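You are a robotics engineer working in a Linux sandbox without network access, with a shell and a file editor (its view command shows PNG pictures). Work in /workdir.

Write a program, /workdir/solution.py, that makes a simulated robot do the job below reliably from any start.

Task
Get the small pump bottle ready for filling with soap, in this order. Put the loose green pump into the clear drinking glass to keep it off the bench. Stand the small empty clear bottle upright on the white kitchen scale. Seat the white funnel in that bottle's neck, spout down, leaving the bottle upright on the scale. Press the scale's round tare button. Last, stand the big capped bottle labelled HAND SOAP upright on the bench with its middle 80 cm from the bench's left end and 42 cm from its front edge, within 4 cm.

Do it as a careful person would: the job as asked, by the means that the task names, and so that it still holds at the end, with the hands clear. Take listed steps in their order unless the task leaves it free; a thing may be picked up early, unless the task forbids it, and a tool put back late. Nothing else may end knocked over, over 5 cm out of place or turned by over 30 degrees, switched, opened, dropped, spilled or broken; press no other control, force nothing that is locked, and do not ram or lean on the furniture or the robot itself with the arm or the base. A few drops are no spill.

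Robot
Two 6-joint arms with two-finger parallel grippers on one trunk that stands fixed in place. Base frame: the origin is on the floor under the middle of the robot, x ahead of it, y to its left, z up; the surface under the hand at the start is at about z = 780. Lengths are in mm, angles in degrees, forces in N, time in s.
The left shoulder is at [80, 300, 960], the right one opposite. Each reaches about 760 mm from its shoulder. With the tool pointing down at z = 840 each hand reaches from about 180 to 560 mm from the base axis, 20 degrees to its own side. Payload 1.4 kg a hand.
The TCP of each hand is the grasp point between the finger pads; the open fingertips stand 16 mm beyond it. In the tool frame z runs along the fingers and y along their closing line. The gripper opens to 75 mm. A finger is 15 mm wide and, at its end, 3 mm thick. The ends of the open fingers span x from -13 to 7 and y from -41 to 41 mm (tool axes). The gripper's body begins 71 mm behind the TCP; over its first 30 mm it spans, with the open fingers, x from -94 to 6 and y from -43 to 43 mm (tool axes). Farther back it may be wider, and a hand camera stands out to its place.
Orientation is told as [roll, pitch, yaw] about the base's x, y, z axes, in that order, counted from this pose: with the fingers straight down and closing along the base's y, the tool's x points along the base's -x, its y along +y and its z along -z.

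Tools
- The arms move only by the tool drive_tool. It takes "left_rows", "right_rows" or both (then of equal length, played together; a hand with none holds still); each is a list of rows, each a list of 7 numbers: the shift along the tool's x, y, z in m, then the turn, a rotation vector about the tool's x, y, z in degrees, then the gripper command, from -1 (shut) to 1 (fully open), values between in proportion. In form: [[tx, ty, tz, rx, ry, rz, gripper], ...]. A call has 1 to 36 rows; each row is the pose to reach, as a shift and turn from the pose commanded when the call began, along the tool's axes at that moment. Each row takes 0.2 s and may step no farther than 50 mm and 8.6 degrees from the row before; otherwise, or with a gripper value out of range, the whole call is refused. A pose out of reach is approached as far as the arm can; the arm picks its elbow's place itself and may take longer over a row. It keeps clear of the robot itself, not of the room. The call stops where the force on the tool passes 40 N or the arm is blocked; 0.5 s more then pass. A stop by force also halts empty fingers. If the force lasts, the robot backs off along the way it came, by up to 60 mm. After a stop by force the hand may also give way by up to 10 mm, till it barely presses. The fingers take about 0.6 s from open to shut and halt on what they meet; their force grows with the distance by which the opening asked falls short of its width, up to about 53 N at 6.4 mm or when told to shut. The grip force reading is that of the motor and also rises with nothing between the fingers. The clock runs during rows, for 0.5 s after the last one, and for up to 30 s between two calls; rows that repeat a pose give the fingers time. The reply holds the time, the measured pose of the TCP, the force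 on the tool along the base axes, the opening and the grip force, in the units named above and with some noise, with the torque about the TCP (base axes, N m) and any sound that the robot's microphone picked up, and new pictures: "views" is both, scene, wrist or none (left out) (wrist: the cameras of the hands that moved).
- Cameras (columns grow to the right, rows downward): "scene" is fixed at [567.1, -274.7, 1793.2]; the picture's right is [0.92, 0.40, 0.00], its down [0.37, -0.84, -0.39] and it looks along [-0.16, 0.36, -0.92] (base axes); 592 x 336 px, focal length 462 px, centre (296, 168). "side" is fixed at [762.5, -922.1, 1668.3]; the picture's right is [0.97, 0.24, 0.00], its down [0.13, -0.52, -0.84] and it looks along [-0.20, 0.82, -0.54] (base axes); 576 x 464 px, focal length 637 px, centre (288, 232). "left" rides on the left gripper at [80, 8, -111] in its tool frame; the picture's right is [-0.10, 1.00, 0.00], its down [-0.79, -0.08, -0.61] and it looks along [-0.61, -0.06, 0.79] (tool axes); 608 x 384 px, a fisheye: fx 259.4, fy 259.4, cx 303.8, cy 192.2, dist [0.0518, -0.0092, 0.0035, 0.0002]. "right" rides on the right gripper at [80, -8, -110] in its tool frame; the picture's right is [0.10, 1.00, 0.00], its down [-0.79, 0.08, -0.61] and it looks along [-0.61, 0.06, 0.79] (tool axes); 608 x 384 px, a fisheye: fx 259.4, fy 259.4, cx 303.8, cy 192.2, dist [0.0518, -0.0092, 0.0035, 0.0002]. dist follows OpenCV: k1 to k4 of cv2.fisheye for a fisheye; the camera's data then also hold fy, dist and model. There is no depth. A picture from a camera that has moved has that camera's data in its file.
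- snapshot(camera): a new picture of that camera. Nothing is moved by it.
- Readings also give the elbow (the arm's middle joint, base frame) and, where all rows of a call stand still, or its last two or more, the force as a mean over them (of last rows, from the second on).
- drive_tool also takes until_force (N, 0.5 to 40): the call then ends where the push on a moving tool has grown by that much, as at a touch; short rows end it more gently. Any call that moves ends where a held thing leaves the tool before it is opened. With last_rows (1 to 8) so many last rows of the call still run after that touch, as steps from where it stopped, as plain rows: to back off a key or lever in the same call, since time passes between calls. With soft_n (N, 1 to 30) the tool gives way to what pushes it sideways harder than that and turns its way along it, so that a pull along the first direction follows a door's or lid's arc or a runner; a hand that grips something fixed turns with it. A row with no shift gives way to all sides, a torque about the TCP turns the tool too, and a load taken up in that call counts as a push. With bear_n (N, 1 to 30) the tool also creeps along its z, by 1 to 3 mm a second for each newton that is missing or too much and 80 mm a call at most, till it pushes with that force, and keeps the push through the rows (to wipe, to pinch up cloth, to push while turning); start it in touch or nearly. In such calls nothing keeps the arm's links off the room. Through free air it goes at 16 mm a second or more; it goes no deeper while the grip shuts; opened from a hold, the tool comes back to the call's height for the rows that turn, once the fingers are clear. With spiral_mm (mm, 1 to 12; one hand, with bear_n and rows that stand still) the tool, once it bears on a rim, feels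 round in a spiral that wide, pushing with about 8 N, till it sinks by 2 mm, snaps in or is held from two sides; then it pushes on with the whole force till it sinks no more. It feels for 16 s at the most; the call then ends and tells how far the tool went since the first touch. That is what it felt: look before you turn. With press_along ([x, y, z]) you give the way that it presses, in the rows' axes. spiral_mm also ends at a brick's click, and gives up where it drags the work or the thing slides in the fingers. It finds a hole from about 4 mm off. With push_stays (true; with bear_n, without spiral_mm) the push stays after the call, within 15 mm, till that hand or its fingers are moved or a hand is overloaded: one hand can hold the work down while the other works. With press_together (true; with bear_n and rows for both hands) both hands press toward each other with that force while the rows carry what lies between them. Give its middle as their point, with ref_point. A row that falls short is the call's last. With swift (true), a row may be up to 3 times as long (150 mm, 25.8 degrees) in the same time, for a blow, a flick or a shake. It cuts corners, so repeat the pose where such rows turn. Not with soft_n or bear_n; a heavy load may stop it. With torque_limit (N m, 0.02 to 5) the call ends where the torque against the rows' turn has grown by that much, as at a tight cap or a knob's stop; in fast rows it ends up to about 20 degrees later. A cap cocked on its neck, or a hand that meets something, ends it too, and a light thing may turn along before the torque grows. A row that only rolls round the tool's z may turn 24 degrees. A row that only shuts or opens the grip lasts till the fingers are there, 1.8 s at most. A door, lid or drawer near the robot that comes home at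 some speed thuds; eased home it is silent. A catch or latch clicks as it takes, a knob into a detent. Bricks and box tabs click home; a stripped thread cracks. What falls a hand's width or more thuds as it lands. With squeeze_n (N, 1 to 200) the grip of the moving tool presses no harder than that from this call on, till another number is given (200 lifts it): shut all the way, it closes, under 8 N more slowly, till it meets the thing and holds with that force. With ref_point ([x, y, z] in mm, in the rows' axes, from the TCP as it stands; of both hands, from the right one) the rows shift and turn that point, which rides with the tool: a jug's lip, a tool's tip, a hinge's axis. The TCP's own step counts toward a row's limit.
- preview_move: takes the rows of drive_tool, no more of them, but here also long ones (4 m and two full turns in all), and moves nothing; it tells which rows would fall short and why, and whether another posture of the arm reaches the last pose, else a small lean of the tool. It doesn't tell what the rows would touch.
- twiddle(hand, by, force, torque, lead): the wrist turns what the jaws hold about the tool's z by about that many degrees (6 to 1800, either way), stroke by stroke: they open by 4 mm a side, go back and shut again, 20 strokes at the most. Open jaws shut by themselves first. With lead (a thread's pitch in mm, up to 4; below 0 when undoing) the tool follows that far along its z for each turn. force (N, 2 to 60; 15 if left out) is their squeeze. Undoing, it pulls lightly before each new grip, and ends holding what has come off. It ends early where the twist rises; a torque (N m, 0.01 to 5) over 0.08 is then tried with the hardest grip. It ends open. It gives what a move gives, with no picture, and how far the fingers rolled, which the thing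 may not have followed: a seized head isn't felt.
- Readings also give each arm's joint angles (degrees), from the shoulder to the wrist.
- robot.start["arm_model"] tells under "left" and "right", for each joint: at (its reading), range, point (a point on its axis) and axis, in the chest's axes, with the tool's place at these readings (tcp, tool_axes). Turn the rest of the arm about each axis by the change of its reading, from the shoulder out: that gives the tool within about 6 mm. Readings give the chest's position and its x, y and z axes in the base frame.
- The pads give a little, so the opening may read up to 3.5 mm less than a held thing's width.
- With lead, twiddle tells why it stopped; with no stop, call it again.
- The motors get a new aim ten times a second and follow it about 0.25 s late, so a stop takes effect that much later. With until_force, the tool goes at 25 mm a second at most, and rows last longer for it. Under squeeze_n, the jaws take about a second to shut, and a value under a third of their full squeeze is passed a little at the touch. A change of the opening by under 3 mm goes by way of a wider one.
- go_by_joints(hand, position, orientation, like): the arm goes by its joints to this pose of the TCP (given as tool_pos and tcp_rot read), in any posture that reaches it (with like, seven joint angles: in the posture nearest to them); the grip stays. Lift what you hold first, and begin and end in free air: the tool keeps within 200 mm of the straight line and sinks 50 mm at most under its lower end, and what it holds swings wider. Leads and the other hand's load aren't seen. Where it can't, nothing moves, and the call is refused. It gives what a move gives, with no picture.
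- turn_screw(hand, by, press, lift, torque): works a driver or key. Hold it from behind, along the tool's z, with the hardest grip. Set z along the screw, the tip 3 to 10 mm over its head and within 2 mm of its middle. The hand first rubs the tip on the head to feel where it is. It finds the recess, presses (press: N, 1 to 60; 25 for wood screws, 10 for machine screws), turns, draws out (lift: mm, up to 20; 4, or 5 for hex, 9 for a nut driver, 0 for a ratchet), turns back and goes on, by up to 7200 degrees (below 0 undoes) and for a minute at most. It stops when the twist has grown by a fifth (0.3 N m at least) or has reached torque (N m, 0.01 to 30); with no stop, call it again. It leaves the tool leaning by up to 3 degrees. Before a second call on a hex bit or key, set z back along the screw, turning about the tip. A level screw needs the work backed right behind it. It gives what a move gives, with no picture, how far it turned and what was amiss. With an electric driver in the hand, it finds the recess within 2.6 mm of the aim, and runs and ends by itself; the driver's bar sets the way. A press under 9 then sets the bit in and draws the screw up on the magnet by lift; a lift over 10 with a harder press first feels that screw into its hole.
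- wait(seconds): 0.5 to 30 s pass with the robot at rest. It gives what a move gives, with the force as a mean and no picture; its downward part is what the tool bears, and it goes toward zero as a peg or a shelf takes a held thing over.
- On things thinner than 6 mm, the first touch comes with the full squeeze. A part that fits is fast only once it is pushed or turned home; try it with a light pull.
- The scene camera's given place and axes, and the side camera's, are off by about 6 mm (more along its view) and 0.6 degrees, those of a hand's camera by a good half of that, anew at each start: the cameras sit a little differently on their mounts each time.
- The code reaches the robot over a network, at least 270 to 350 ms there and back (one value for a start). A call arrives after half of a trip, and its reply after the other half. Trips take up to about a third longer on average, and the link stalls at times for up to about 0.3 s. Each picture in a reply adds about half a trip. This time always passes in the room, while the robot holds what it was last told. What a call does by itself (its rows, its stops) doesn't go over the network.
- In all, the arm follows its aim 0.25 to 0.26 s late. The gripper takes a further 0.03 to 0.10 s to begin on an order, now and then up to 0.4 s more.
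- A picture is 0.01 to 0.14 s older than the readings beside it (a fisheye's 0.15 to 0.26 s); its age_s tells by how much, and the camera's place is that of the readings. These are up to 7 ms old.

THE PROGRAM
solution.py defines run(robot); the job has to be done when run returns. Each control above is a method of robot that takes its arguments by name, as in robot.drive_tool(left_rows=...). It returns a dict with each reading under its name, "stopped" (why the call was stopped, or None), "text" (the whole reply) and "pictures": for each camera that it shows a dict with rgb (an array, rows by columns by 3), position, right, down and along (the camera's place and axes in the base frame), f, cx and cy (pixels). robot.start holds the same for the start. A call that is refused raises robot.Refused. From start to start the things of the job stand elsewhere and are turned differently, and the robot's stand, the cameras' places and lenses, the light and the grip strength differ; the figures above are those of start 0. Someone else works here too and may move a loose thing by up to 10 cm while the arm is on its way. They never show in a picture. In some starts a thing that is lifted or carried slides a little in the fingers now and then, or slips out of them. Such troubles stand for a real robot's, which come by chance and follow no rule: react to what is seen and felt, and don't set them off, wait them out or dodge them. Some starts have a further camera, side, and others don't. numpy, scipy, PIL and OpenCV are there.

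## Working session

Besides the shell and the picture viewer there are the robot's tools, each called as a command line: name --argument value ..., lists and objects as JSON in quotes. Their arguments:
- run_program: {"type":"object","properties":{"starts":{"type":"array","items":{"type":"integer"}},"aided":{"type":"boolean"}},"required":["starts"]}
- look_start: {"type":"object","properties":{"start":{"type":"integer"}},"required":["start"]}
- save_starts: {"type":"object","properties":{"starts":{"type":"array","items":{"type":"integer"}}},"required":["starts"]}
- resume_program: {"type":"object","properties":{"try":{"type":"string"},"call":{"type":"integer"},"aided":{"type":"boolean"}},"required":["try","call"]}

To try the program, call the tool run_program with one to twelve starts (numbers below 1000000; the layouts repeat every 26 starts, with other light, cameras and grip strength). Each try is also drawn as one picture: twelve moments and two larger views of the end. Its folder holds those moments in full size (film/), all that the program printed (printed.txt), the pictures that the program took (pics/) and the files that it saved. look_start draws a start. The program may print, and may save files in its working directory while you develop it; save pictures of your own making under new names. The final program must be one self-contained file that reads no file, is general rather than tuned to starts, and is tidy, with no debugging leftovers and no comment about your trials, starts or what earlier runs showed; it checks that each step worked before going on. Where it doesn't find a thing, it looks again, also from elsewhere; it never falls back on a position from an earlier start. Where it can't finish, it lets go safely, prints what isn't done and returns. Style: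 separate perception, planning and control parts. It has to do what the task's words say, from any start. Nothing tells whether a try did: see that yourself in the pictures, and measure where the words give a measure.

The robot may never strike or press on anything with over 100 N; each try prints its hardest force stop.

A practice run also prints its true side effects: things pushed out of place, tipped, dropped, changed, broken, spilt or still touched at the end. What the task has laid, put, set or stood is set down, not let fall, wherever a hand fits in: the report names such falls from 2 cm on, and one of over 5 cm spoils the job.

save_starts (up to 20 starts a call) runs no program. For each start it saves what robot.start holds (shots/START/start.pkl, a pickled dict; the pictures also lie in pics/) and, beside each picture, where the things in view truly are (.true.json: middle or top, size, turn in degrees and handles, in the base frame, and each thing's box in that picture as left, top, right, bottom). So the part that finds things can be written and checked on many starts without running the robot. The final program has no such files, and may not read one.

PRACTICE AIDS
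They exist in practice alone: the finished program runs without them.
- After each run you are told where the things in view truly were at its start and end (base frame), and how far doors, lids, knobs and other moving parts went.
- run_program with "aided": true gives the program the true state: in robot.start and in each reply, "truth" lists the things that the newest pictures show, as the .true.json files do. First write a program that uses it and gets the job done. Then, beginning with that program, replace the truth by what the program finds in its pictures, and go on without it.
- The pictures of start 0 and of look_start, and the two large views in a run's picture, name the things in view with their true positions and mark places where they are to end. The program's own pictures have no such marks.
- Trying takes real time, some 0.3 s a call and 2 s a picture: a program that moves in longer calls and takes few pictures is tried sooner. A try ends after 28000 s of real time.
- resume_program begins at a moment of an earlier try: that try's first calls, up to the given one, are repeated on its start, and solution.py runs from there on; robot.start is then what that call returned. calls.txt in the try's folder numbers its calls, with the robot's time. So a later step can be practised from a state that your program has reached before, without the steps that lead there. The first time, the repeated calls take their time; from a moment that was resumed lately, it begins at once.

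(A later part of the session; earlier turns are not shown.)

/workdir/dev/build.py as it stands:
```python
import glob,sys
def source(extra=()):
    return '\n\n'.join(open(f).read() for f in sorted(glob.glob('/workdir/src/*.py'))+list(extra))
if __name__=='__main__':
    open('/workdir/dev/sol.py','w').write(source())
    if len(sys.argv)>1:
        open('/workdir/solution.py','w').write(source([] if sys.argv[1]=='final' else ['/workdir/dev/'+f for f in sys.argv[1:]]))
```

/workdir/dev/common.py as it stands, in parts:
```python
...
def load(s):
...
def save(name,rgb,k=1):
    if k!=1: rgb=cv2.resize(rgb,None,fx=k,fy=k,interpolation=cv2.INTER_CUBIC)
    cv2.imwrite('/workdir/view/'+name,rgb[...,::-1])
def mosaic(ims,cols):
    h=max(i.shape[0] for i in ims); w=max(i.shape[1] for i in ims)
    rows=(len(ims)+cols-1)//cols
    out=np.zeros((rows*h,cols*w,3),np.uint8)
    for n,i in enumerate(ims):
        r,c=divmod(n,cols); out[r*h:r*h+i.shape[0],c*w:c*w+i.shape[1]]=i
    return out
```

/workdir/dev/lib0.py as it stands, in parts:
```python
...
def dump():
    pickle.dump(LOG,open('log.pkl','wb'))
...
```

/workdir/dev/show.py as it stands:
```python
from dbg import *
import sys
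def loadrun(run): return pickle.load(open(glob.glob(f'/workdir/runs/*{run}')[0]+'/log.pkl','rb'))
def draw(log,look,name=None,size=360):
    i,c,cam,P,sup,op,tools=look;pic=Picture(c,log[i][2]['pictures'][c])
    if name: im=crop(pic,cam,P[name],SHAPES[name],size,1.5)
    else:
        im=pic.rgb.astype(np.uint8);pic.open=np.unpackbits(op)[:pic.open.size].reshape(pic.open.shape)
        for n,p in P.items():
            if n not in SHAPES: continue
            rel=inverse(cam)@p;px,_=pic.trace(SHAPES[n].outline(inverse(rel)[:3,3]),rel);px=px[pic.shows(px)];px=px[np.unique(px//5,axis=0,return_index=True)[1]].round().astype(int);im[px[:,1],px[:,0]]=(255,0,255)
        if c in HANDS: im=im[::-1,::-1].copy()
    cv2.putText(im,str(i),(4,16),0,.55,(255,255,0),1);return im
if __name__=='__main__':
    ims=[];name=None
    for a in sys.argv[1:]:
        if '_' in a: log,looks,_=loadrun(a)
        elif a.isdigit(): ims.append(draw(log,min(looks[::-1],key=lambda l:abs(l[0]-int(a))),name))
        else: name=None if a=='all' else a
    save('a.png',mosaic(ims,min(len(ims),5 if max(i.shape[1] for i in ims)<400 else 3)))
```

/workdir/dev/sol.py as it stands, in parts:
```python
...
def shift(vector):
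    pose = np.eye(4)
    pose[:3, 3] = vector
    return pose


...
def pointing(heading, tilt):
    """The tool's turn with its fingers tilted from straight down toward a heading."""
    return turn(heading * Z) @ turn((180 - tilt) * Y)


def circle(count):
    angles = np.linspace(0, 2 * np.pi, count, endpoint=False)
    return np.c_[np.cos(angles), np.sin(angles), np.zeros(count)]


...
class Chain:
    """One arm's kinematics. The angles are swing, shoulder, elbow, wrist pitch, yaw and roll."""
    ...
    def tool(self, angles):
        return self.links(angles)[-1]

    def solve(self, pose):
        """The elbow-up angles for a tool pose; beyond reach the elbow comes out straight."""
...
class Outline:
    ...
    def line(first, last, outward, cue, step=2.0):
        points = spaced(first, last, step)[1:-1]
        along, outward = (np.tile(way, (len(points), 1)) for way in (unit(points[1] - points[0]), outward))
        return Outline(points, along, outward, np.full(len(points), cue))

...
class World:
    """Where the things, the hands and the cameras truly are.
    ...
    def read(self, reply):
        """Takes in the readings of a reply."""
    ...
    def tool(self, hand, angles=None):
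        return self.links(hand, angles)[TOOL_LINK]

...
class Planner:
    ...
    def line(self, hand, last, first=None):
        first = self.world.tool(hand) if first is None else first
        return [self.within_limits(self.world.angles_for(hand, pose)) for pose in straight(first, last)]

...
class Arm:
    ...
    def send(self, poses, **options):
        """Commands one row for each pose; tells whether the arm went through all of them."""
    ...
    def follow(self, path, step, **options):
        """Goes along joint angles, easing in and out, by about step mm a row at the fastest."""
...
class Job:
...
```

View /workdir/start0/pics/000_scene.png

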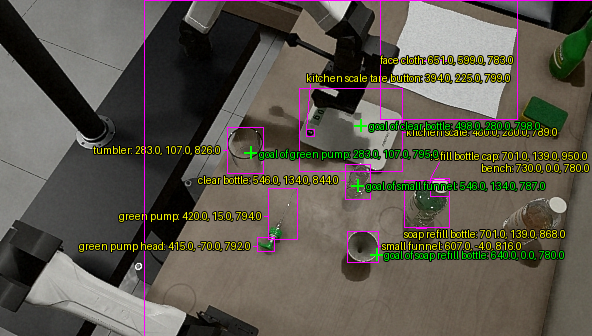

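View /workdir/runs/008_start4/film.png

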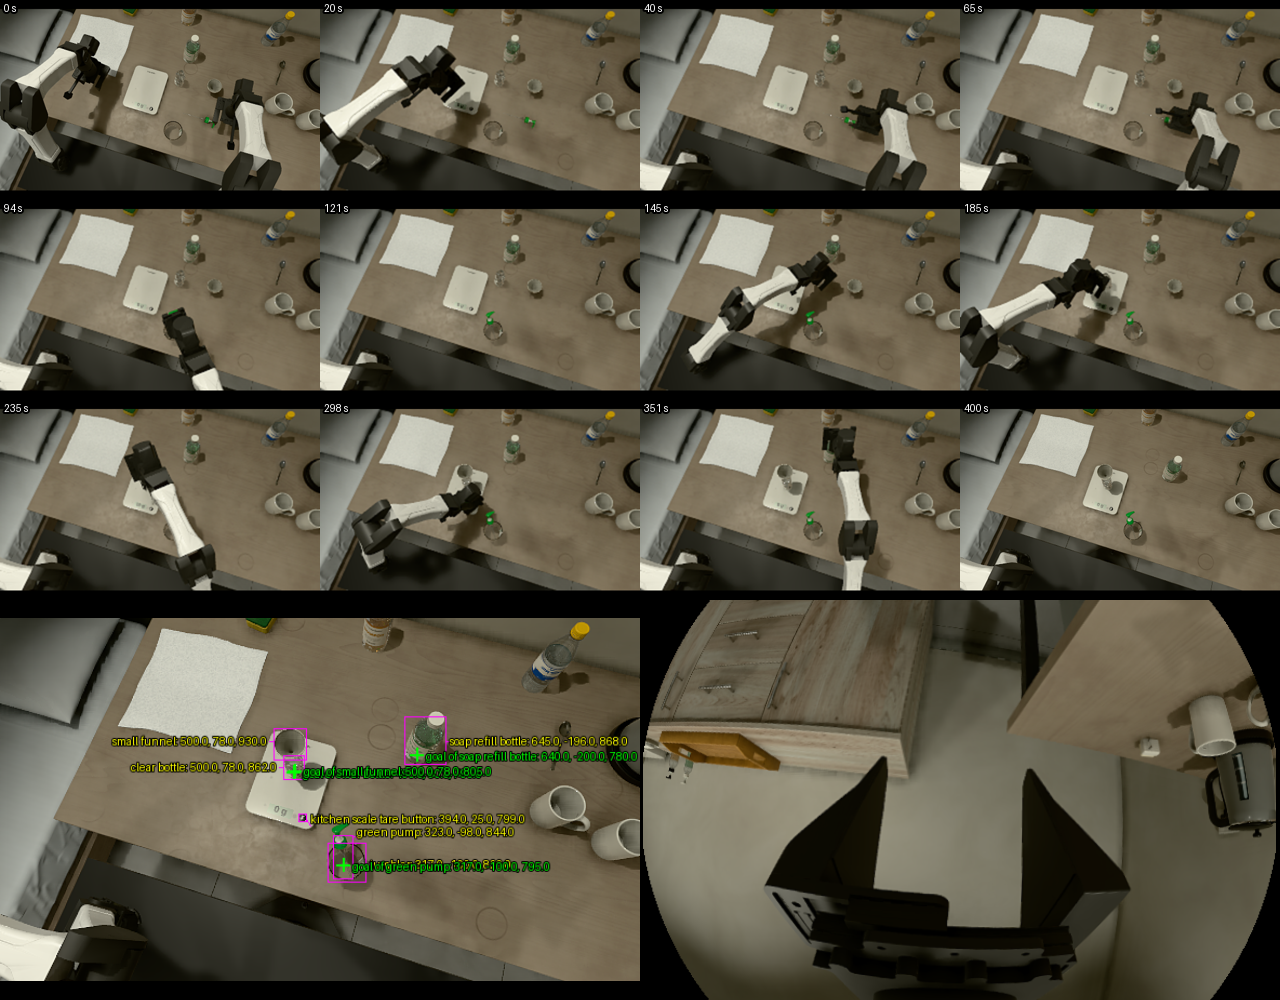

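```bash
cd /workdir; cat runs/008_start4/trace.txt | cut -c1-170 | sed -n 1,150p; cat runs/008_start4/printed.txt
```

```text
  0 SURVEY
  0   look left [-0. -0. -0.] fin0.91 grip [ 0.  0.  0.  0. -0. -0.]
  0   look right [-0. -0. -0.] fin0.95 grip [ 0. -0. -0. -0. -0.  0.]
  1   move left t 5.2 [  79.3  524.1 1048.1] err [-0.2 -1.4 -1.9] F [0.5 0.2 0.7] w 74.9
  2   move right t 10.3 [  78.  -524.3 1048.4] err [-1.5  1.4 -1.6] F [ 1.8 -1.3  1.9] w 74.9
  3   find front scene 0.78[219.   0.] 0.27[187.   4.] 0.19[251.  -1.] 0.17[159.  -1.]
  3   find scale scene 0.70[480.  79.] 0.28[514.  79.] 0.24[610. 329.] 0.23[710. 434.]
  3   find soap scene 0.66[719. -80.] 0.10[422. 565.] 0.08[449. 567.] 0.08[429. 596.]
  3   find pump scene 0.83[ 421. -244.] 0.67[ 412. -276.]
  3   find funnel scene 0.75[ 574. -229.] 0.42[ 556. -501.] 0.40[ 525. -643.] 0.36[ 603. -544.]
  3   find glass scene 0.86[ 316. -104.] 0.47[883. -19.] 0.41[884. -41.] 0.35[ 299. -128.]
  3   find bottle scene 0.41[573. -65.] 0.28[553. -69.] 0.25[ 601. -525.] 0.21[ 565. -547.]
  3   look scene 0 fro0.91 sca0.85 soa0.56 pum0.81 fun0.92 gla0.94 bot0.58
  3 CALIBRATE left
  4   move left t 20.4 [ 388.2  130.2 1011.6] err [ 0.   0.6 -2.3] F [-2.3  1.9 -2.1] w 74.9
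  5   look left [0.6 2.5 5.2] fro0.92 sca0.86 soa0.61 pum0.70 gla0.82 bot0.47
  6   move left t 25.0 [247.3 470.8 996.4] err [-1.4  0.  -1.1] F [1.8 1.  1.4] w 74.9
  7   look left [-0.3 -5.  -1.9] sca0.86
  7   find end left 0.67[220. 598.] 0.30[221. 656.] 0.28[ 212. 1185.] 0.27[ 212. 1213.]
  7   look left [0. 0. 0.] end0.90
  7 CALIBRATE right
  8   move left t 28.6 [  73.3  521.6 1048.8] err [-1.6 -1.2 -0.7] F [2.  1.1 2.6] w 74.9
  9   move right t 34.2 [372.8  -9.6 989.9] err [ 0.7  2.3 -2. ] F [-3.2 -4.7 -2.3] w 74.9
 10   look right [-1.5  8.7  3.9] fro0.85 sca0.84 soa0.59 fun0.66 bot0.50 end0.90
 10 PICK pump
 10 plan grasp ('pump',) ('right', np.float64(0.0), 'tilt', 10)
 11   move right t 40.4 [ 414.  -247.1  870.4] err [-6.4  0.1 -4.8] F [-1.   0.2  1.2] w 49.9
 12   look right [-1.2  4.6  0.8] fro0.85 pum0.77 fun0.85
 13   move right t 43.2 [ 423.1 -242.   845.2] err [ 2.9  1.  -0.6] F [ 0.7 -1.2  1.6] w 49.9
 14   move right t 44.9 [ 419.4 -244.3  849.1] err [-0.8 -1.3  3.3] F [ 4.2  0.3 -1.2] w 49.9
 15   move right t 46.5 [ 423.8 -242.4  846.5] err [3.6 0.6 0.8] F [-3.6  0.7  0.9] w 49.9
 16   move right t 48.2 [ 418.6 -244.   844.1] err [-1.7 -1.  -1.6] F [ 4.2 -1.2  0.2] w 49.9
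 17   move right t 49.8 [ 422.8 -242.3  847. ] err [2.6 0.7 1.2] F [-4.   0.   0.5] w 49.9
 18   look right [-0.  -1.3  0.1] fro0.86 pum0.74 fun0.80
 19   move right t 53.0 [ 416.5 -234.1  799.3] err [-3.8  0.5 -2.4] F [0.4 0.3 1.9] w 49.9
 20   move right t 54.6 [ 423.4 -236.   804. ] err [ 3.1 -1.2  2.2] F [-3.6 -0.6  0.3] w 49.9
 21   move right t 56.3 [ 416.3 -234.2  798.2] err [-3.9  0.7 -3.6] F [ 0.8 -1.9  1.1] w 49.9
 22   move right t 58.0 [ 425.7 -236.   808.1] err [ 5.5 -1.2  6.4] F [-0.9  0.6 -2.2] w 49.9
 23   move right t 59.7 [ 415.2 -233.2  797.8] err [-5.1  1.6 -4. ] F [-1.3 -1.5  2.8] w 49.9
 24   look right [-0.6 -0.2 -0. ] fro0.86 pum0.67 fun0.65
 25   move right t 62.0 [ 424.6 -235.9  803.8] err [ 4.3 -1.2  1.5] F [-3.2  1.   1. ] w 49.9
 26   move right t 63.7 [ 417.1 -233.6  801.3] err [-3.2  1.2 -1. ] F [ 4.3 -0.5 -1.8] w 49.9
 27   move right t 65.3 [ 423.5 -235.8  803.3] err [ 3.2 -1.   1. ] F [-4.1  1.4  1.6] w 49.9
 28   move right t 67.0 [ 417.2 -233.3  801.6] err [-3.1  1.4 -0.7] F [ 3.6 -0.5 -1.4] w 49.9
 29   move right t 68.7 [ 423.3 -235.7  803.7] err [ 3.  -1.   1.4] F [-4.4  1.   1. ] w 49.9
 30   grip (0,) w 27.8 26.5
 31   look right [-0.4  1.5 -0.1] fro0.86 pum0.77 fun0.72 grip [ -1.    0.5   7.7  59.7 -84.9 -51.1]
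 32   move right t 73.7 [ 423.3 -236.2  826.3] err [ 0.1 -0.3  0.8] F [-0.1  1.2 -1.8] w 27.8
 33   look right [-0.3  0.4 -0.2] fro0.84 pum0.80 fun0.76 grip [ -1.3   0.8   8.2  59.7 -84.6 -50.8]
 33 PUT_DOWN pump right
 35   move right t 86.4 [336.8 -83.4 996.3] err [-1.9 -1.3 -3. ] F [2.6 1.2 0.3] w 27.8
 36   look right [ 0.2 -1.2  1.4] fro0.87 sca0.82 soa0.51 pum0.67 fun0.62 bot0.42 end0.91 grip [ -0.5   0.7   8.8  59.9 -85.1 -50.5]
 37   move right t 89.2 [337.8 -80.2 965.6] err [-0.3  1.3 -4.4] F [ 0.3 -0.6  1.5] w 27.8
 38   move right t 90.9 [338.9 -84.6 973.4] err [ 0.8 -3.1  3.5] F [ 1.5  1.8 -0.2] w 27.8
 39   move right t 92.6 [338.5 -76.8 969.9] err [ 0.4  4.7 -0. ] F [-0.9 -2.  -1.6] w 27.8
 40   move right t 94.2 [338.6 -85.4 971.6] err [ 0.5 -3.9  1.7] F [3.  3.3 2.3] w 27.8
 41   move right t 95.9 [338.2 -78.2 968.2] err [ 0.1  3.3 -1.7] F [-1.5 -2.6 -2.4] w 27.8
 42   look right [-0.2 -0.7 -0.8] fro0.87 sca0.77 soa0.49 pum0.62 fun0.58 gla0.90 bot0.35 end0.72 grip [ -0.7   0.7   8.6  60.2 -85.4 -50.1]
 43   move right t 99.4 [338.1 -85.1 909.9] err [-0.5 -3.7 -3.1] F [0.2 1.  1.7] w 27.8
 44   move right t 101.1 [340.1 -76.8 918.1] err [1.6 4.6 5.1] F [-2.8 -2.3 -1.7] w 27.8
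 45   move right t 102.8 [334.8 -85.9 906.7] err [-3.7 -4.5 -6.3] F [0.6 0.5 0.3] w 27.8
 46   move right t 104.4 [341.8 -78.1 917.8] err [3.3 3.3 4.8] F [-1.8 -2.1 -1.2] w 27.8
 47   move right t 106.1 [335.1 -82.7 913. ] err [-3.4 -1.3 -0. ] F [ 2.5  1.4 -0.3] w 27.8
 48   look right [0.8 0.1 0.3] fro0.84 sca0.65 soa0.54 pum0.59 fun0.47 gla0.92 bot0.37 end0.91 grip [ -0.5   0.7   8.7  60.3 -85.2 -50. ]
 49   move right t 109.2 [339.8 -83.1 901.1] err [ 1.  -1.7 -3. ] F [-0.2  0.4  2.3] w 27.8
 50   look right [-0.6  0.5  0.2] fro0.86 sca0.59 soa0.50 pum0.62 fun0.45 gla0.92 bot0.36 end0.89 grip [ -0.5   0.7   8.7  60.2 -85.1 -49.9]
 51   grip (50.0,) w 49.6 0.0
 52   look right [-3.1 -1.6 -0. ] fro0.84 sca0.57 soa0.54 pum0.56 fun0.46 gla0.90 bot0.37 end0.89
 53   move right t 115.5 [ 296.  -119.1  956.1] err [4.2 1.  6.6] F [ 0.   0.9 -3.6] w 49.6
 54   look right [-0.8  0.   0.3] fro0.79 sca0.71 soa0.47 pum0.56 fun0.51 gla0.87 bot0.32 end0.87
 54 PICK bottle
 54 plan grasp ('bottle',) ('left', np.float64(0.2), 'tilt', 40)
 55   move right t 121.5 [  63.7 -523.9 1056. ] err [-0.8  1.4  2.8] F [ 1.6  0.7 -2.9] w 49.6
 56   move left t 128.6 [521.7 -34.5 897.3] err [ -3.3  -0.8 -10.1] F [ 2.3 -1.1  0.8] w 74.9
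 57   look left [-0.6 -0.5 -2.4] sca0.95 soa0.66 fun0.30 bot0.47
 58   move left t 131.3 [542.8 -42.4 893.6] err [2.5 2.8 9.1] F [-5.7  4.  -0.4] w 74.9
 59   move left t 133.0 [538.7 -46.3 880. ] err [-1.5 -1.1 -4.5] F [1.  0.2 1.7] w 74.9
 60   move left t 134.7 [542.9 -45.2 891. ] err [ 2.6 -0.1  6.5] F [ 7.7 -5.9 -1.3] w 74.9
 61   move left t 136.3 [538.  -45.2 880.4] err [-2.3 -0.  -4.1] F [ 5.2 -2.3  0.4] w 74.9
 62   move left t 138.0 [542.5 -44.  886.4] err [2.2 1.1 1.9] F [-5.2  3.2 -0.2] w 74.9
 63   look left [-1.8 -2.6  0.3] sca0.96 soa0.63 fun0.34 bot0.43
 64   move left t 141.2 [563.6 -63.1 851.2] err [-0.4 -1.3  1.2] F [-8.2  3.5 -1.2] w 74.9
 65   move left t 142.9 [564.6 -62.2 849.1] err [ 0.7 -0.2 -0.9] F [-7.5  4.5  0.2] w 74.9
 66   move left t 144.5 [561.2 -60.2 843.3] err [-2.6  1.8 -6.7] F [ 5.8 -4.8 -2. ] w 74.9
 67   move left t 146.2 [566.4 -63.2 858.5] err [ 2.5 -1.2  8.5] F [-2.1  1.4 -1.9] w 74.9
 68   move left t 147.9 [560.7 -62.6 844.1] err [-3.2 -0.7 -5.9] F [ 1.2 -0.5  1.6] w 74.9
 69   look left [1.4 1.7 0.1] sca0.96 soa0.56 fun0.20 bot0.42
 70   move left t 150.3 [565.5 -61.7 852. ] err [1.5 0.3 2. ] F [-1.9 -0.2  0.2] w 74.9
 71   move left t 151.9 [560.5 -61.8 844.6] err [-3.5  0.1 -5.5] F [ 5.4 -3.4 -1.2] w 74.9
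 72   move left t 153.6 [568.9 -61.6 857.7] err [4.8 0.3 7.7] F [-6.6  3.8  0.3] w 74.9
 73   move left t 155.2 [560.7 -62.  842. ] err [-3.4 -0.  -8. ] F [-2.8  1.9 -0.5] w 74.9
 74   move left t 156.9 [566.8 -61.3 856.5] err [2.8 0.6 6.5] F [-4.3  3.  -0.7] w 74.9
 75   grip (0,) w 48.3 15.1
 76   look left [-1.8 -2.4 -0.6] sca0.96 soa0.72 fun0.36 bot0.48 grip [  49.     0.3   58.7 -164.6  -15.8   61.3]
 77   move left t 162.8 [566.6 -61.5 878. ] err [-0.5 -0.4 -0.6] F [-1.8  1.1 -2.5] w 48.3
 78   look left [-0.2 -0.1 -0.8] sca0.96 soa0.63 fun0.43 bot0.48 grip [  49.2    0.3   58.4 -164.3  -16.    62.1]
 78 PUT_DOWN bottle left
 79   move left t 166.9 [491.7  84.  886. ] err [-2.9  1.8 -6.3] F [ 3.5 -2.5 -0.9] w 48.3
 80   look left [-1.6  0.7  0.4] sca0.82 soa0.47 pum0.62 fun0.25 bot0.40 grip [  49.3    0.3   57.7 -163.6  -16.    63.7]
 81   move left t 169.5 [493.1  83.5 878.7] err [-0.8  1.3 -2.7] F [-0.2 -1.   1.8] w 48.3
 82   move left t 171.1 [496.8  78.3 887.7] err [ 3.1 -4.   6.4] F [-2.1  1.9 -0.5] w 48.3
 83   move left t 172.8 [490.8  85.  876.3] err [-2.9  2.8 -5. ] F [ 3.3 -2.  -0.8] w 48.3
 84   move left t 174.5 [496.1  80.1 885.8] err [ 2.4 -2.2  4.5] F [-2.   1.3 -0.8] w 48.3
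 85   move left t 176.1 [491.1  85.6 876.3] err [-2.6  3.4 -5. ] F [ 1.9 -1.7 -0.1] w 48.3
 86   look left [-0.8 -0.2  0.2] sca0.81 soa0.48 pum0.71 fun0.14 bot0.40 grip [  49.6    0.4   57.1 -163.3  -15.9   64.5]
 87   move left t 179.0 [495.4  79.3 875. ] err [ 1.6 -3.1  5.1] F [0.7 0.  2.4] w 48.3
 88   look left [1.2 2.2 0.5] sca0.81 soa0.48 pum0.80 fun0.15 bot0.37 grip [  49.6    0.4   57.2 -163.3  -15.9   64.5]
 89   grip (75.0,) w 74.9 0.0
 90   look left [ 1.4  0.5 -0. ] sca0.86 soa0.41 pum0.77 fun0.12 bot0.57
 91   move left t 185.0 [452.5 104.6 932.5] err [ 1.3 -0.3  4.4] F [ 3.4 -2.8  0.2] w 74.9
 92   look left [-0.8 -1.3 -0.8] sca0.89 soa0.46 pum0.60 fun0.25 gla0.90 bot0.50
 92 PICK funnel
 92 plan grasp ('funnel',) ('right', np.float64(0.6), 'tilt', 45)
 93   move left t 191.6 [  67.8  516.8 1056.9] err [-1.3 -1.4 -0.9] F [2.  0.9 1.6] w 74.9
 94   move right t 196.6 [ 514.2 -228.7  900.3] err [-0.1  2.7 -1.9] F [-3.3 -1.2  0.5] w 74.6
 95   look right [ 0.3 -0.2  0.1] sca0.94 soa0.66 fun0.72 bot0.75
 96   move right t 199.3 [ 536.9 -231.5  882.3] err [ 1.7 -3.3  1.3] F [-3.  -0.5  0.5] w 74.6
 97   move right t 201.0 [ 531.  -226.   875.7] err [-4.3  2.1 -5.3] F [ 3.9 -0.2 -1.3] w 74.6
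 98   move right t 202.7 [ 538.6 -231.4  885.7] err [ 3.3 -3.2  4.7] F [-2.2  1.5 -2.2] w 74.6
 99   move right t 204.3 [ 531.9 -226.7  876.8] err [-3.5  1.5 -4.2] F [-1.  -0.9  1. ] w 74.6
100   move right t 206.1 [ 538.9 -228.8  884.5] err [ 3.6 -0.6  3.4] F [-3.8  0.7  0.4] w 74.6
101   look right [0.  1.8 0.7] sca0.94 soa0.79 fun0.63 bot0.77
102   move right t 209.2 [ 566.1 -224.7  850.1] err [-0.6 -0.6  1. ] F [-4.4 -0.4  1.2] w 74.6
103   move right t 210.9 [ 567.5 -223.6  848.5] err [ 0.6  0.3 -0.7] F [-5.2  0.4  0.4] w 74.6
104   look right [-0.1 -0.1  0.3] sca0.93 soa0.76 fun0.69
105   move right t 213.2 [ 564.2 -222.6  846.6] err [-1.9  1.7 -2.6] F [ 4.   0.5 -0.8] w 74.6
106   move right t 214.8 [ 567.3 -226.2  852.9] err [ 1.2 -1.9  3.7] F [ 3.4  0.  -3.5] w 74.6
107   move right t 216.5 [ 563.7 -222.8  845. ] err [-2.4  1.5 -4.2] F [-0.4 -0.6  1. ] w 74.6
108   move right t 218.2 [ 568.1 -225.   852.6] err [ 2.  -0.7  3.4] F [ 0.7  0.5 -1.1] w 74.6
109   move right t 219.8 [ 563.3 -222.5  846. ] err [-2.9  1.8 -3.3] F [0.3 0.  2.2] w 74.6
110   grip (0,) w 62.7 14.1
111   look right [ 0.1 -1.7 -0. ] sca0.91 soa0.78 fun0.66 grip [  40.     0.5   50.6   10.8 -135.3   -4.3]
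112   move right t 224.9 [ 564.9 -222.4  869.2] err [2.6 0.3 3.3] F [-0.1 -0.3 -2. ] w 62.7
113   look right [-0.  -0.1 -0.5] sca0.93 soa0.69 fun0.64 grip [  39.9    0.3   50.6   10.8 -135.5   -4.3]
113 PUT_DOWN funnel right
114   move right t 232.3 [493.   75.8 999.4] err [-1.2  0.5 -6.4] F [10.6  8.2  3.3] w 62.7
115   look right [ 0.5 -0.4 -0.9] sca0.81 soa0.59 fun0.61 bot0.64 end0.88 grip [  41.1    0.3   51.    10.7 -135.2   -4.5]
116   move right t 234.7 [495.2  73.4 998.4] err [ 0.3 -1.5 -0.4] F [3.5 3.3 0.2] w 62.7
117   move right t 236.4 [492.9  76.3 998.9] err [-2.   1.4  0.2] F [3.2 1.1 0.2] w 62.7
118   move right t 238.0 [ 499.8   75.3 1004.6] err [4.9 0.4 5.9] F [-3.1 -1.1 -0.9] w 62.7
119   move right t 239.7 [491.5  74.3 993.8] err [-3.3 -0.6 -5. ] F [5.4 4.5 2. ] w 62.7
120   move right t 241.4 [ 496.1   73.6 1000.6] err [ 1.2 -1.3  1.9] F [-5.2 -3.4 -2.7] w 62.7
121   look right [-1.4  2.   0. ] sca0.74 soa0.56 fun0.61 bot0.68 end0.87 grip [  40.4    0.2   50.6   10.6 -135.1   -4.6]
122   move right t 244.2 [494.4  73.5 973.5] err [-0.2 -1.1 -1.5] F [5.6 4.8 1.6] w 62.7
123   move right t 245.8 [495.   75.2 976.6] err [0.4 0.5 1.7] F [-4.5 -4.2 -2.1] w 62.7
124   move right t 247.5 [494.3  74.4 971.8] err [-0.3 -0.3 -3.2] F [5.1 3.7 1.4] w 62.7
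125   move right t 249.2 [494.4  76.6 978. ] err [-0.3  1.9  3.1] F [-0.4 -0.4 -2.7] w 62.7
126   move right t 250.8 [495.5  74.5 976.6] err [ 0.9 -0.2  1.7] F [0.5 0.9 1. ] w 62.7
127   look right [-0.3  0.3  0.4] sca0.91 soa0.58 fun0.61 bot0.65 end0.89 grip [  40.2    0.1   50.9   10.6 -135.3   -4.6]
128   move right t 253.5 [493.8  74.2 959.8] err [-0.6 -0.3 -3.2] F [-1.3 -0.6  0.5] w 62.7
209 calls; cpu 21; []
```

```bash
cd /workdir/dev; export OMP_NUM_THREADS=1; python build.py; python -c "import matplotlib; print(matplotlib.__version__)"; cat > t21.py <<'E'
from show import *
M=[]
for r in sys.argv[1:]:
    M+=loadrun(r)[2]
b=np.array([m[1] for m in M]);want=np.array([m[2] for m in M]);cmd=np.array([m[3] for m in M]);a=np.array([m[4] for m in M])
hand=np.array([m[0]=='left' for m in M])
ims=[]
for j in range(6):
    im=np.full((400,500,3),255,np.uint8)
    for v in np.arange(-4,4.1,.5):
        cv2.line(im,(int(250+v*60),0),(int(250+v*60),400),(220,)*3 if v else (0,0,0));cv2.line(im,(0,int(200-v*140)),(500,int(200-v*140)),(220,)*3 if v else (0,0,0))
    x=np.clip(cmd[:,j]-b[:,j],-4,4);y=cmd[:,j]-a[:,j]
    for u,v,h in zip(x,y,hand): cv2.circle(im,(int(250+u*60),int(200-v*140)),2,(255,0,0) if h else (0,0,255),-1)
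    ims.append(im)
save('a.png',mosaic(ims,3))
E
python t21.py 008_start4 008_start5 008_start0
```

```text
Traceback (most recent call last):
  File "<string>", line 1, in <module>
    import matplotlib; print(matplotlib.__version__)
    ^^^^^^^^^^^^^^^^^
ModuleNotFoundError: No module named 'matplotlib'
```

View /workdir/view/a.png

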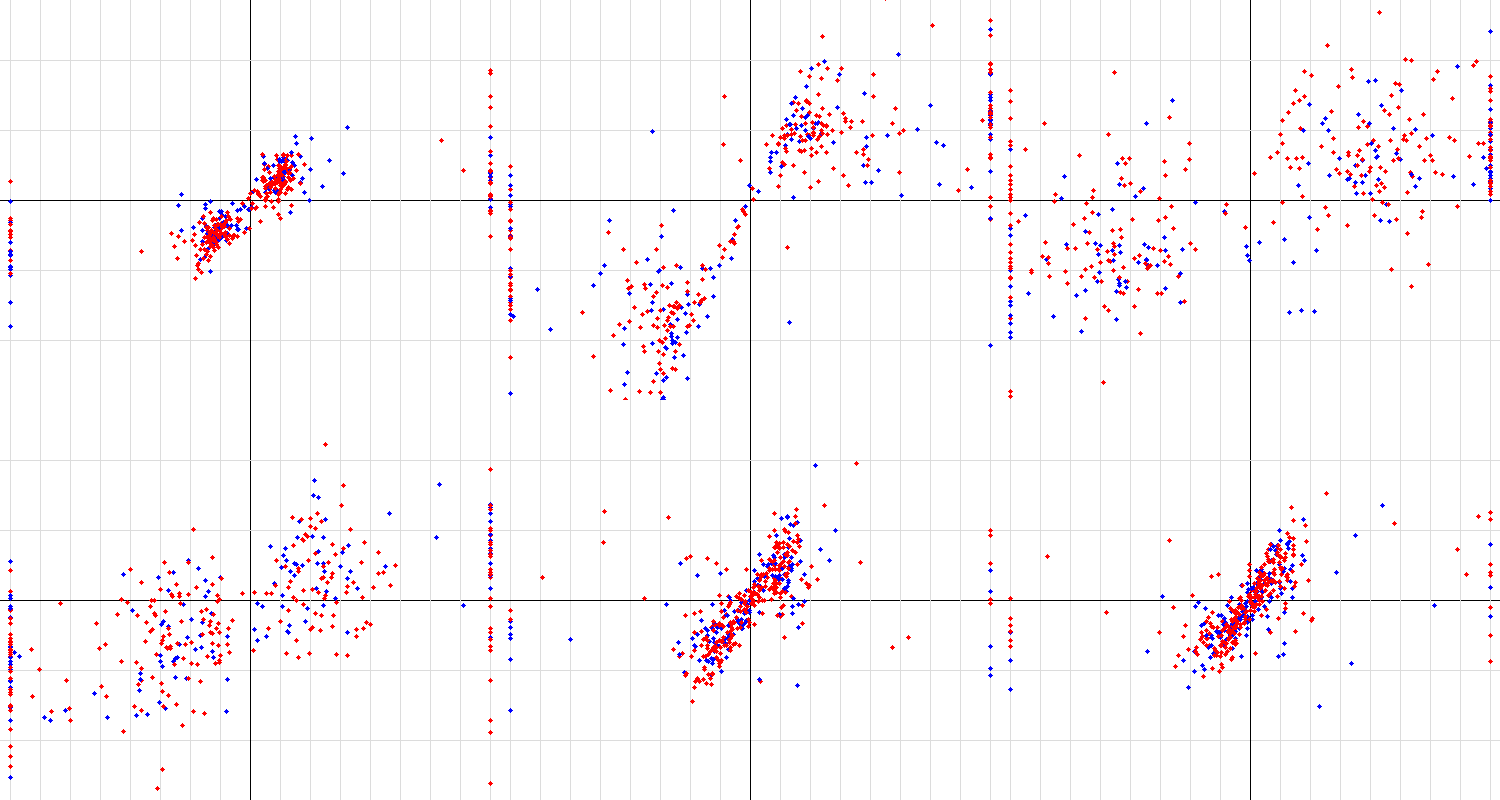

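```bash
cd /workdir/dev; export OMP_NUM_THREADS=1; cat > t22.py <<'E'
from show import *
np.set_printoptions(precision=2)
log,looks,moves=loadrun('009_start0')
w=World(log[0][2])
R=[]
for n,k,r in log[1:]:
    w.read(r);j=np.array(r['right_joint angles'])[[0,1,3,4,5,6]]
    R.append(np.r_[w.angles['right'],j,r['right_tool_pos'],r['right_tcp_rot'],r['right_wrist_force']])
R=np.array(R)
print(R[:30])
print(log[5][2].keys())
E
python t22.py
```

```text
Traceback (most recent call last):
  File "/workdir/dev/t22.py", line 3, in <module>
    log,looks,moves=loadrun('009_start0')
                    ~~~~~~~^^^^^^^^^^^^^^
  File "/workdir/dev/show.py", line 3, in loadrun
    def loadrun(run): return pickle.load(open(glob.glob(f'/workdir/runs/*{run}')[0]+'/log.pkl','rb'))
                                         ~~~~^^^^^^^^^^^^^^^^^^^^^^^^^^^^^^^^^^^^^^^^^^^^^^^^^^^^^^^
FileNotFoundError: [Errno 2] No such file or directory: '/workdir/runs/009_start0/log.pkl'
```

```bash
cd /workdir/dev; export OMP_NUM_THREADS=1; cat > x2.py <<'E'
import pickle
def run(robot):
    job=Job(robot);w=job.world;out=[];rng=np.random.default_rng(1)
    def rec(tag,h,q):
        r=job.arms[h].reply
        out.append((tag,h,q.copy(),w.angles[h],np.array(r[h+'_joint angles'])[[0,1,3,4,5,6]],r[h+'_tool_pos'],r[h+'_tcp_rot'],r[h+'_wrist_force'],r[h+'_moment']))
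    for h,y in (('right',-300),):
        arm=job.arms[h];c=arm.chain
        arm.follow(job.planner.line(h,shift((520,y,1050))@pointing(0,45)),30)
        q0=c.solve(arm.commanded)
        for i in range(12):
            arm.send([c.tool(q0)]*2);rec('hold',h,q0)
        for i in range(14):
            for s in (1,0):
                q=q0+s*np.array([1.5,2.5,-2.5,2,2,2]);arm.send([c.tool(a) for a in np.linspace(c.solve(arm.commanded),q,5)[1:]]+[c.tool(q)]);rec('rep%d'%s,h,q)
        for i in range(14):
            for s in (1,0):
                q=q0+s*np.array([1.5,2.5,-2.5,2,2,2])+rng.normal(0,.3,6);arm.send([c.tool(a) for a in np.linspace(c.solve(arm.commanded),q,5)[1:]]+[c.tool(q)]);rec('rnd%d'%s,h,q)
        for i in range(14):
            for s in (1,0):
                q=q0+s*np.array([1.5,2.5,-2.5,2,2,2])+rng.normal(0,.3,6);arm.send([c.tool(a) for a in np.linspace(c.solve(arm.commanded),q,16)[1:]]+[c.tool(q)]);rec('slow%d'%s,h,q)
        for i in range(14):
            for s in (1,0):
                q=q0+s*np.array([1.5,2.5,-2.5,2,2,2])+rng.normal(0,.3,6);arm.send([c.tool(q)]*2);rec('fast%d'%s,h,q)
        for i in range(40):
            q=q0+i*np.array([.05,.1,-.1,.05,.05,.05]);arm.send([c.tool(q)]*2);rec('stair',h,q)
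    pickle.dump(out,open('x.pkl','wb'))
E
python build.py x2.py
```

```text
(no output)
```

run_program --starts '[0]' --aided true

```text
start 0: the program ran to its end; ended at 316 s after 165 calls; force stops 0; side effects: none; picture: runs/010_start0/film.png
truly, at the start (base frame, mm): green pump middle [420.0, 15.0, 794.0], turned 0.0 degrees; tumbler middle [283.0, 107.0, 826.0], turned -18.0 degrees; clear bottle middle [546.0, 134.0, 844.0], turned 62.0 degrees; kitchen scale pan top [498.0, 280.0, 798.0], turned -90.0 degrees; small funnel middle [607.0, -4.0, 816.0], turned -61.0 degrees; kitchen scale tare button middle [394.0, 225.0, 799.0], slid to -0.0 (shut 0.0, open 2.0); soap refill bottle middle [701.0, 139.0, 868.0], turned -89.0 degrees; bench top [730.0, 0.0, 780.0], turned -90.0 degrees; kitchen scale middle [480.0, 280.0, 789.0], turned -90.0 degrees; mug middle [570.0, -340.0, 827.0], turned -115.0 degrees; mug middle [550.0, -490.0, 827.0], turned -75.0 degrees; green pump head middle [415.0, -70.0, 792.0], slid to -0.0 (shut 0.0, open 11.0); refill bottle cap middle [701.0, 139.0, 950.0], turned -89.0 degrees; teaspoon middle [760.0, -330.0, 787.0], turned -6.0 degrees; face cloth middle [651.0, 599.0, 783.0], its own corners [[488.0, 749.0, 783.0], [501.0, 447.0, 783.0], [805.0, 455.0, 783.0], [791.0, 757.0, 783.0]], 100% lying open; night light middle [562.0, -666.0, 800.0], turned 110.0 degrees
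truly, at the end (base frame, mm): green pump middle [420.0, 15.0, 794.0], turned 0.0 degrees; tumbler middle [283.0, 107.0, 826.0], turned -18.0 degrees; clear bottle middle [546.0, 134.0, 844.0], turned 62.0 degrees; kitchen scale pan top [498.0, 280.0, 798.0], turned -90.0 degrees; small funnel middle [607.0, -4.0, 816.0], turned -61.0 degrees; kitchen scale tare button middle [394.0, 225.0, 799.0], slid to -0.0 (shut 0.0, open 2.0); soap refill bottle middle [701.0, 139.0, 868.0], turned -89.0 degrees; bench top [730.0, 0.0, 780.0], turned -90.0 degrees; kitchen scale middle [480.0, 280.0, 789.0], turned -90.0 degrees; mug middle [570.0, -340.0, 827.0], turned -115.0 degrees; mug middle [550.0, -490.0, 827.0], turned -75.0 degrees; refill bottle cap middle [701.0, 139.0, 950.0], turned -89.0 degrees; green pump head middle [415.0, -70.0, 792.0], slid to -0.0 (shut 0.0, open 11.0); kettle lid middle [801.0, -535.0, 995.0], turned to -0.0 degrees (shut 0.0, open 82.0); teaspoon middle [760.0, -330.0, 787.0], turned -6.0 degrees; lid middle [920.0, -240.0, 990.0], turned -85.0 degrees
truly, parts that move: kitchen scale tare button slides from 0 (shut) to 2 (open) mm: -0 at the start, -0 to -0 on the way, -0 at the end; green pump head slides from 0 (shut) to 11 (open) mm: -0 at the start, -0 to -0 on the way, -0 at the end; kettle lid turns from 0 (shut) to 82 (open) degrees: -0 at the start, -0 to -0 on the way, -0 at the end
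```

```bash
cd /workdir/dev; export OMP_NUM_THREADS=1; cat > t22.py <<'E'
from show import *
np.set_printoptions(precision=2)
O=pickle.load(open('/workdir/runs/010_start0/x.pkl','rb'))
c=Chain(load(0)[0],'right')
for tag in dict.fromkeys(o[0] for o in O):
    o=[x for x in O if x[0]==tag][1:]
    q,a,j,p,r,f,m=(np.array([x[i] for x in o]) for i in range(2,9))
    e=p-np.array([c.tool(x)[:3,3] for x in q])
    print(tag,'lag',(q-j).mean(0),'sd',(q-j).std(0),'sdTCP',(q-a).std(0),'pos',e.mean(0),e.std(0))
    if tag=='hold': print(r.std(0),f.std(0),m.std(0), (a-j).mean(0))
for x in o[::1]: print(x[2]-x[4],np.array(x[5])-c.tool(x[2])[:3,3])
E
python t22.py
```

```text
hold lag [  0.12  -0.77 -14.09  13.19 -89.79   0.01] sd [0.   0.03 0.04 0.   0.   0.  ] sdTCP [0.02 0.03 0.08 0.05 0.01 0.01] pos [-1.84 -0.46 -9.19] [0.12 0.13 0.51]
[0.   0.07 0.  ] [0.49 0.48 0.67] [0.02 0.02 0.03] [  0.02  -0.04 -13.8   13.84 -89.9   -0.  ]
rep1 lag [  0.26   0.7  -14.38  14.18 -89.66   0.33] sd [0.05 0.14 0.21 0.19 0.15 0.15] sdTCP [0.06 0.13 0.23 0.21 0.16 0.16] pos [-1.47 -1.24  2.45] [0.41 0.32 0.68]
rep0 lag [ -0.35  -0.88 -13.13  13.18 -90.47  -0.33] sd [0.07 0.14 0.23 0.18 0.13 0.14] sdTCP [0.06 0.14 0.22 0.18 0.12 0.13] pos [ 1.15  1.78 -3.71] [0.41 0.29 0.65]
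rnd1 lag [  0.23   0.54 -14.07  13.86 -89.74   0.33] sd [0.08 0.17 0.29 0.16 0.16 0.12] sdTCP [0.08 0.17 0.26 0.15 0.18 0.12] pos [-1.41 -1.26  2.7 ] [0.58 0.4  0.71]
rnd0 lag [ -0.26  -0.89 -12.89  12.97 -90.35  -0.28] sd [0.14 0.13 0.17 0.15 0.19 0.07] sdTCP [0.14 0.13 0.18 0.14 0.18 0.07] pos [ 1.22  1.38 -2.73] [0.55 0.65 0.5 ]
slow1 lag [  0.33   0.57 -14.08  13.87 -89.63   0.36] sd [0.08 0.14 0.23 0.25 0.13 0.12] sdTCP [0.08 0.12 0.21 0.24 0.16 0.12] pos [-1.55 -1.73  2.6 ] [0.48 0.37 0.43]
slow0 lag [ -0.23  -0.86 -12.93  12.98 -90.27  -0.27] sd [0.08 0.2  0.31 0.25 0.16 0.1 ] sdTCP [0.08 0.2  0.32 0.26 0.17 0.11] pos [ 1.11  1.43 -2.68] [0.83 0.49 0.48]
fast1 lag [  0.3    0.59 -14.    13.83 -89.83   0.28] sd [0.14 0.2  0.36 0.21 0.13 0.09] sdTCP [0.15 0.22 0.38 0.25 0.14 0.09] pos [-1.39 -2.03  3.38] [0.67 1.02 0.68]
fast0 lag [ -0.26  -0.8  -13.17  13.21 -90.21  -0.19] sd [0.13 0.17 0.31 0.23 0.15 0.15] sdTCP [0.14 0.17 0.29 0.21 0.16 0.15] pos [ 0.95  1.58 -3.38] [0.53 0.93 0.87]
stair lag [  0.26   0.39 -14.09  13.71 -89.59   0.28] sd [0.18 0.33 0.31 0.18 0.19 0.11] sdTCP [0.18 0.32 0.28 0.15 0.19 0.12] pos [-1.9  -1.01  0.93] [0.85 1.07 1.06]
[ -0.13  -0.38 -13.36  13.24 -89.94   0.06] [ 0.14  1.48 -1.69]
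[ -0.08  -0.38 -13.46  13.29 -89.89   0.11] [-0.14  1.08 -1.58]
[ -0.03  -0.28 -13.56  13.54 -89.84   0.16] [-0.01  0.88 -1.16]
[  0.02  -0.18 -13.76  13.59 -89.79   0.21] [-0.39  0.58 -1.05]
[ -0.03  -0.08 -13.86  13.64 -89.84   0.26] [-0.67  0.78 -0.84]
[  0.02   0.02 -13.76  13.49 -89.89   0.21] [-1.05  0.48 -0.82]
[  0.07   0.12 -13.86  13.54 -89.84   0.26] [-1.32  0.18 -0.61]
[  0.02   0.22 -13.86  13.59 -89.79   0.21] [-1.4   0.58  0.81]
[  0.07   0.32 -13.96  13.64 -89.74   0.26] [-1.68  0.07  1.02]
[  0.12   0.32 -13.96  13.69 -89.69   0.31] [-1.65 -0.13  1.44]
[  0.17   0.42 -14.06  13.74 -89.64   0.36] [-1.83 -0.33  1.65]
[  0.12   0.52 -14.16  13.79 -89.69   0.31] [-2.1  -0.44  1.87]
[  0.17   0.62 -14.26  13.84 -89.64   0.36] [-2.37 -0.74  2.09]
[  0.22   0.62 -14.26  13.89 -89.69   0.31] [-2.25 -0.85  1.41]
[  0.27   0.62 -14.36  13.94 -89.64   0.36] [-2.42 -1.05  1.43]
[  0.32   0.72 -14.46  13.99 -89.59   0.41] [-2.69 -1.36  1.74]
[  0.27   0.82 -14.56  14.04 -89.54   0.46] [-2.87 -1.56  1.96]
[  0.32   0.02 -13.66  13.39 -89.49   0.11] [-1.14 -0.97  0.19]
[  0.37   0.12 -13.76  13.54 -89.44   0.16] [-1.21 -1.38  0.41]
[  0.42   0.22 -13.86  13.59 -89.39   0.21] [-1.48 -1.48  0.63]
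[  0.47   0.32 -13.96  13.64 -89.34   0.26] [-1.65 -1.79  0.85]
[  0.42   0.42 -14.06  13.69 -89.29   0.31] [-2.02 -1.7   1.17]
[  0.47   0.52 -14.16  13.74 -89.34   0.36] [-2.29 -1.41  1.5 ]
[  0.42   0.52 -14.26  13.79 -89.49   0.11] [-2.46 -1.82  1.42]
[  0.47   0.62 -14.36  13.84 -89.44   0.16] [-2.73 -2.03  1.65]
[  0.52   0.72 -14.46  13.89 -89.39   0.21] [-2.89 -2.34  1.87]
[  0.37   0.22 -13.86  13.54 -89.54   0.16] [-1.56 -1.85  0.7 ]
[  0.32   0.32 -13.96  13.59 -89.49   0.21] [-1.83 -1.86  0.92]
[  0.37   0.42 -14.06  13.64 -89.44   0.26] [-2.09 -2.07  1.25]
[  0.32   0.42 -14.06  13.69 -89.49   0.31] [-1.96 -1.58  1.18]
[  0.37   0.52 -14.16  13.74 -89.44   0.36] [-2.23 -1.9   1.4 ]
[  0.42   0.62 -14.26  13.79 -89.39   0.41] [-2.49 -2.11  1.73]
[  0.47   0.62 -14.36  13.84 -89.34   0.46] [-2.55 -2.12  1.56]
[  0.42   0.72 -14.46  13.89 -89.49   0.41] [-2.82 -1.64  1.59]
[  0.37   0.82 -14.46  13.94 -89.44   0.46] [-3.08 -1.85  1.82]
[  0.42   0.92 -14.56  13.99 -89.39   0.51] [-3.24 -2.17  2.15]
[  0.27   0.52 -14.26  13.74 -89.84   0.26] [-2.31 -1.48  1.28]
[  0.32   0.62 -14.36  13.79 -89.79   0.31] [-2.57 -1.8   1.52]
[  0.27   0.72 -14.46  13.84 -89.74   0.36] [-2.73 -1.82  1.85]
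```

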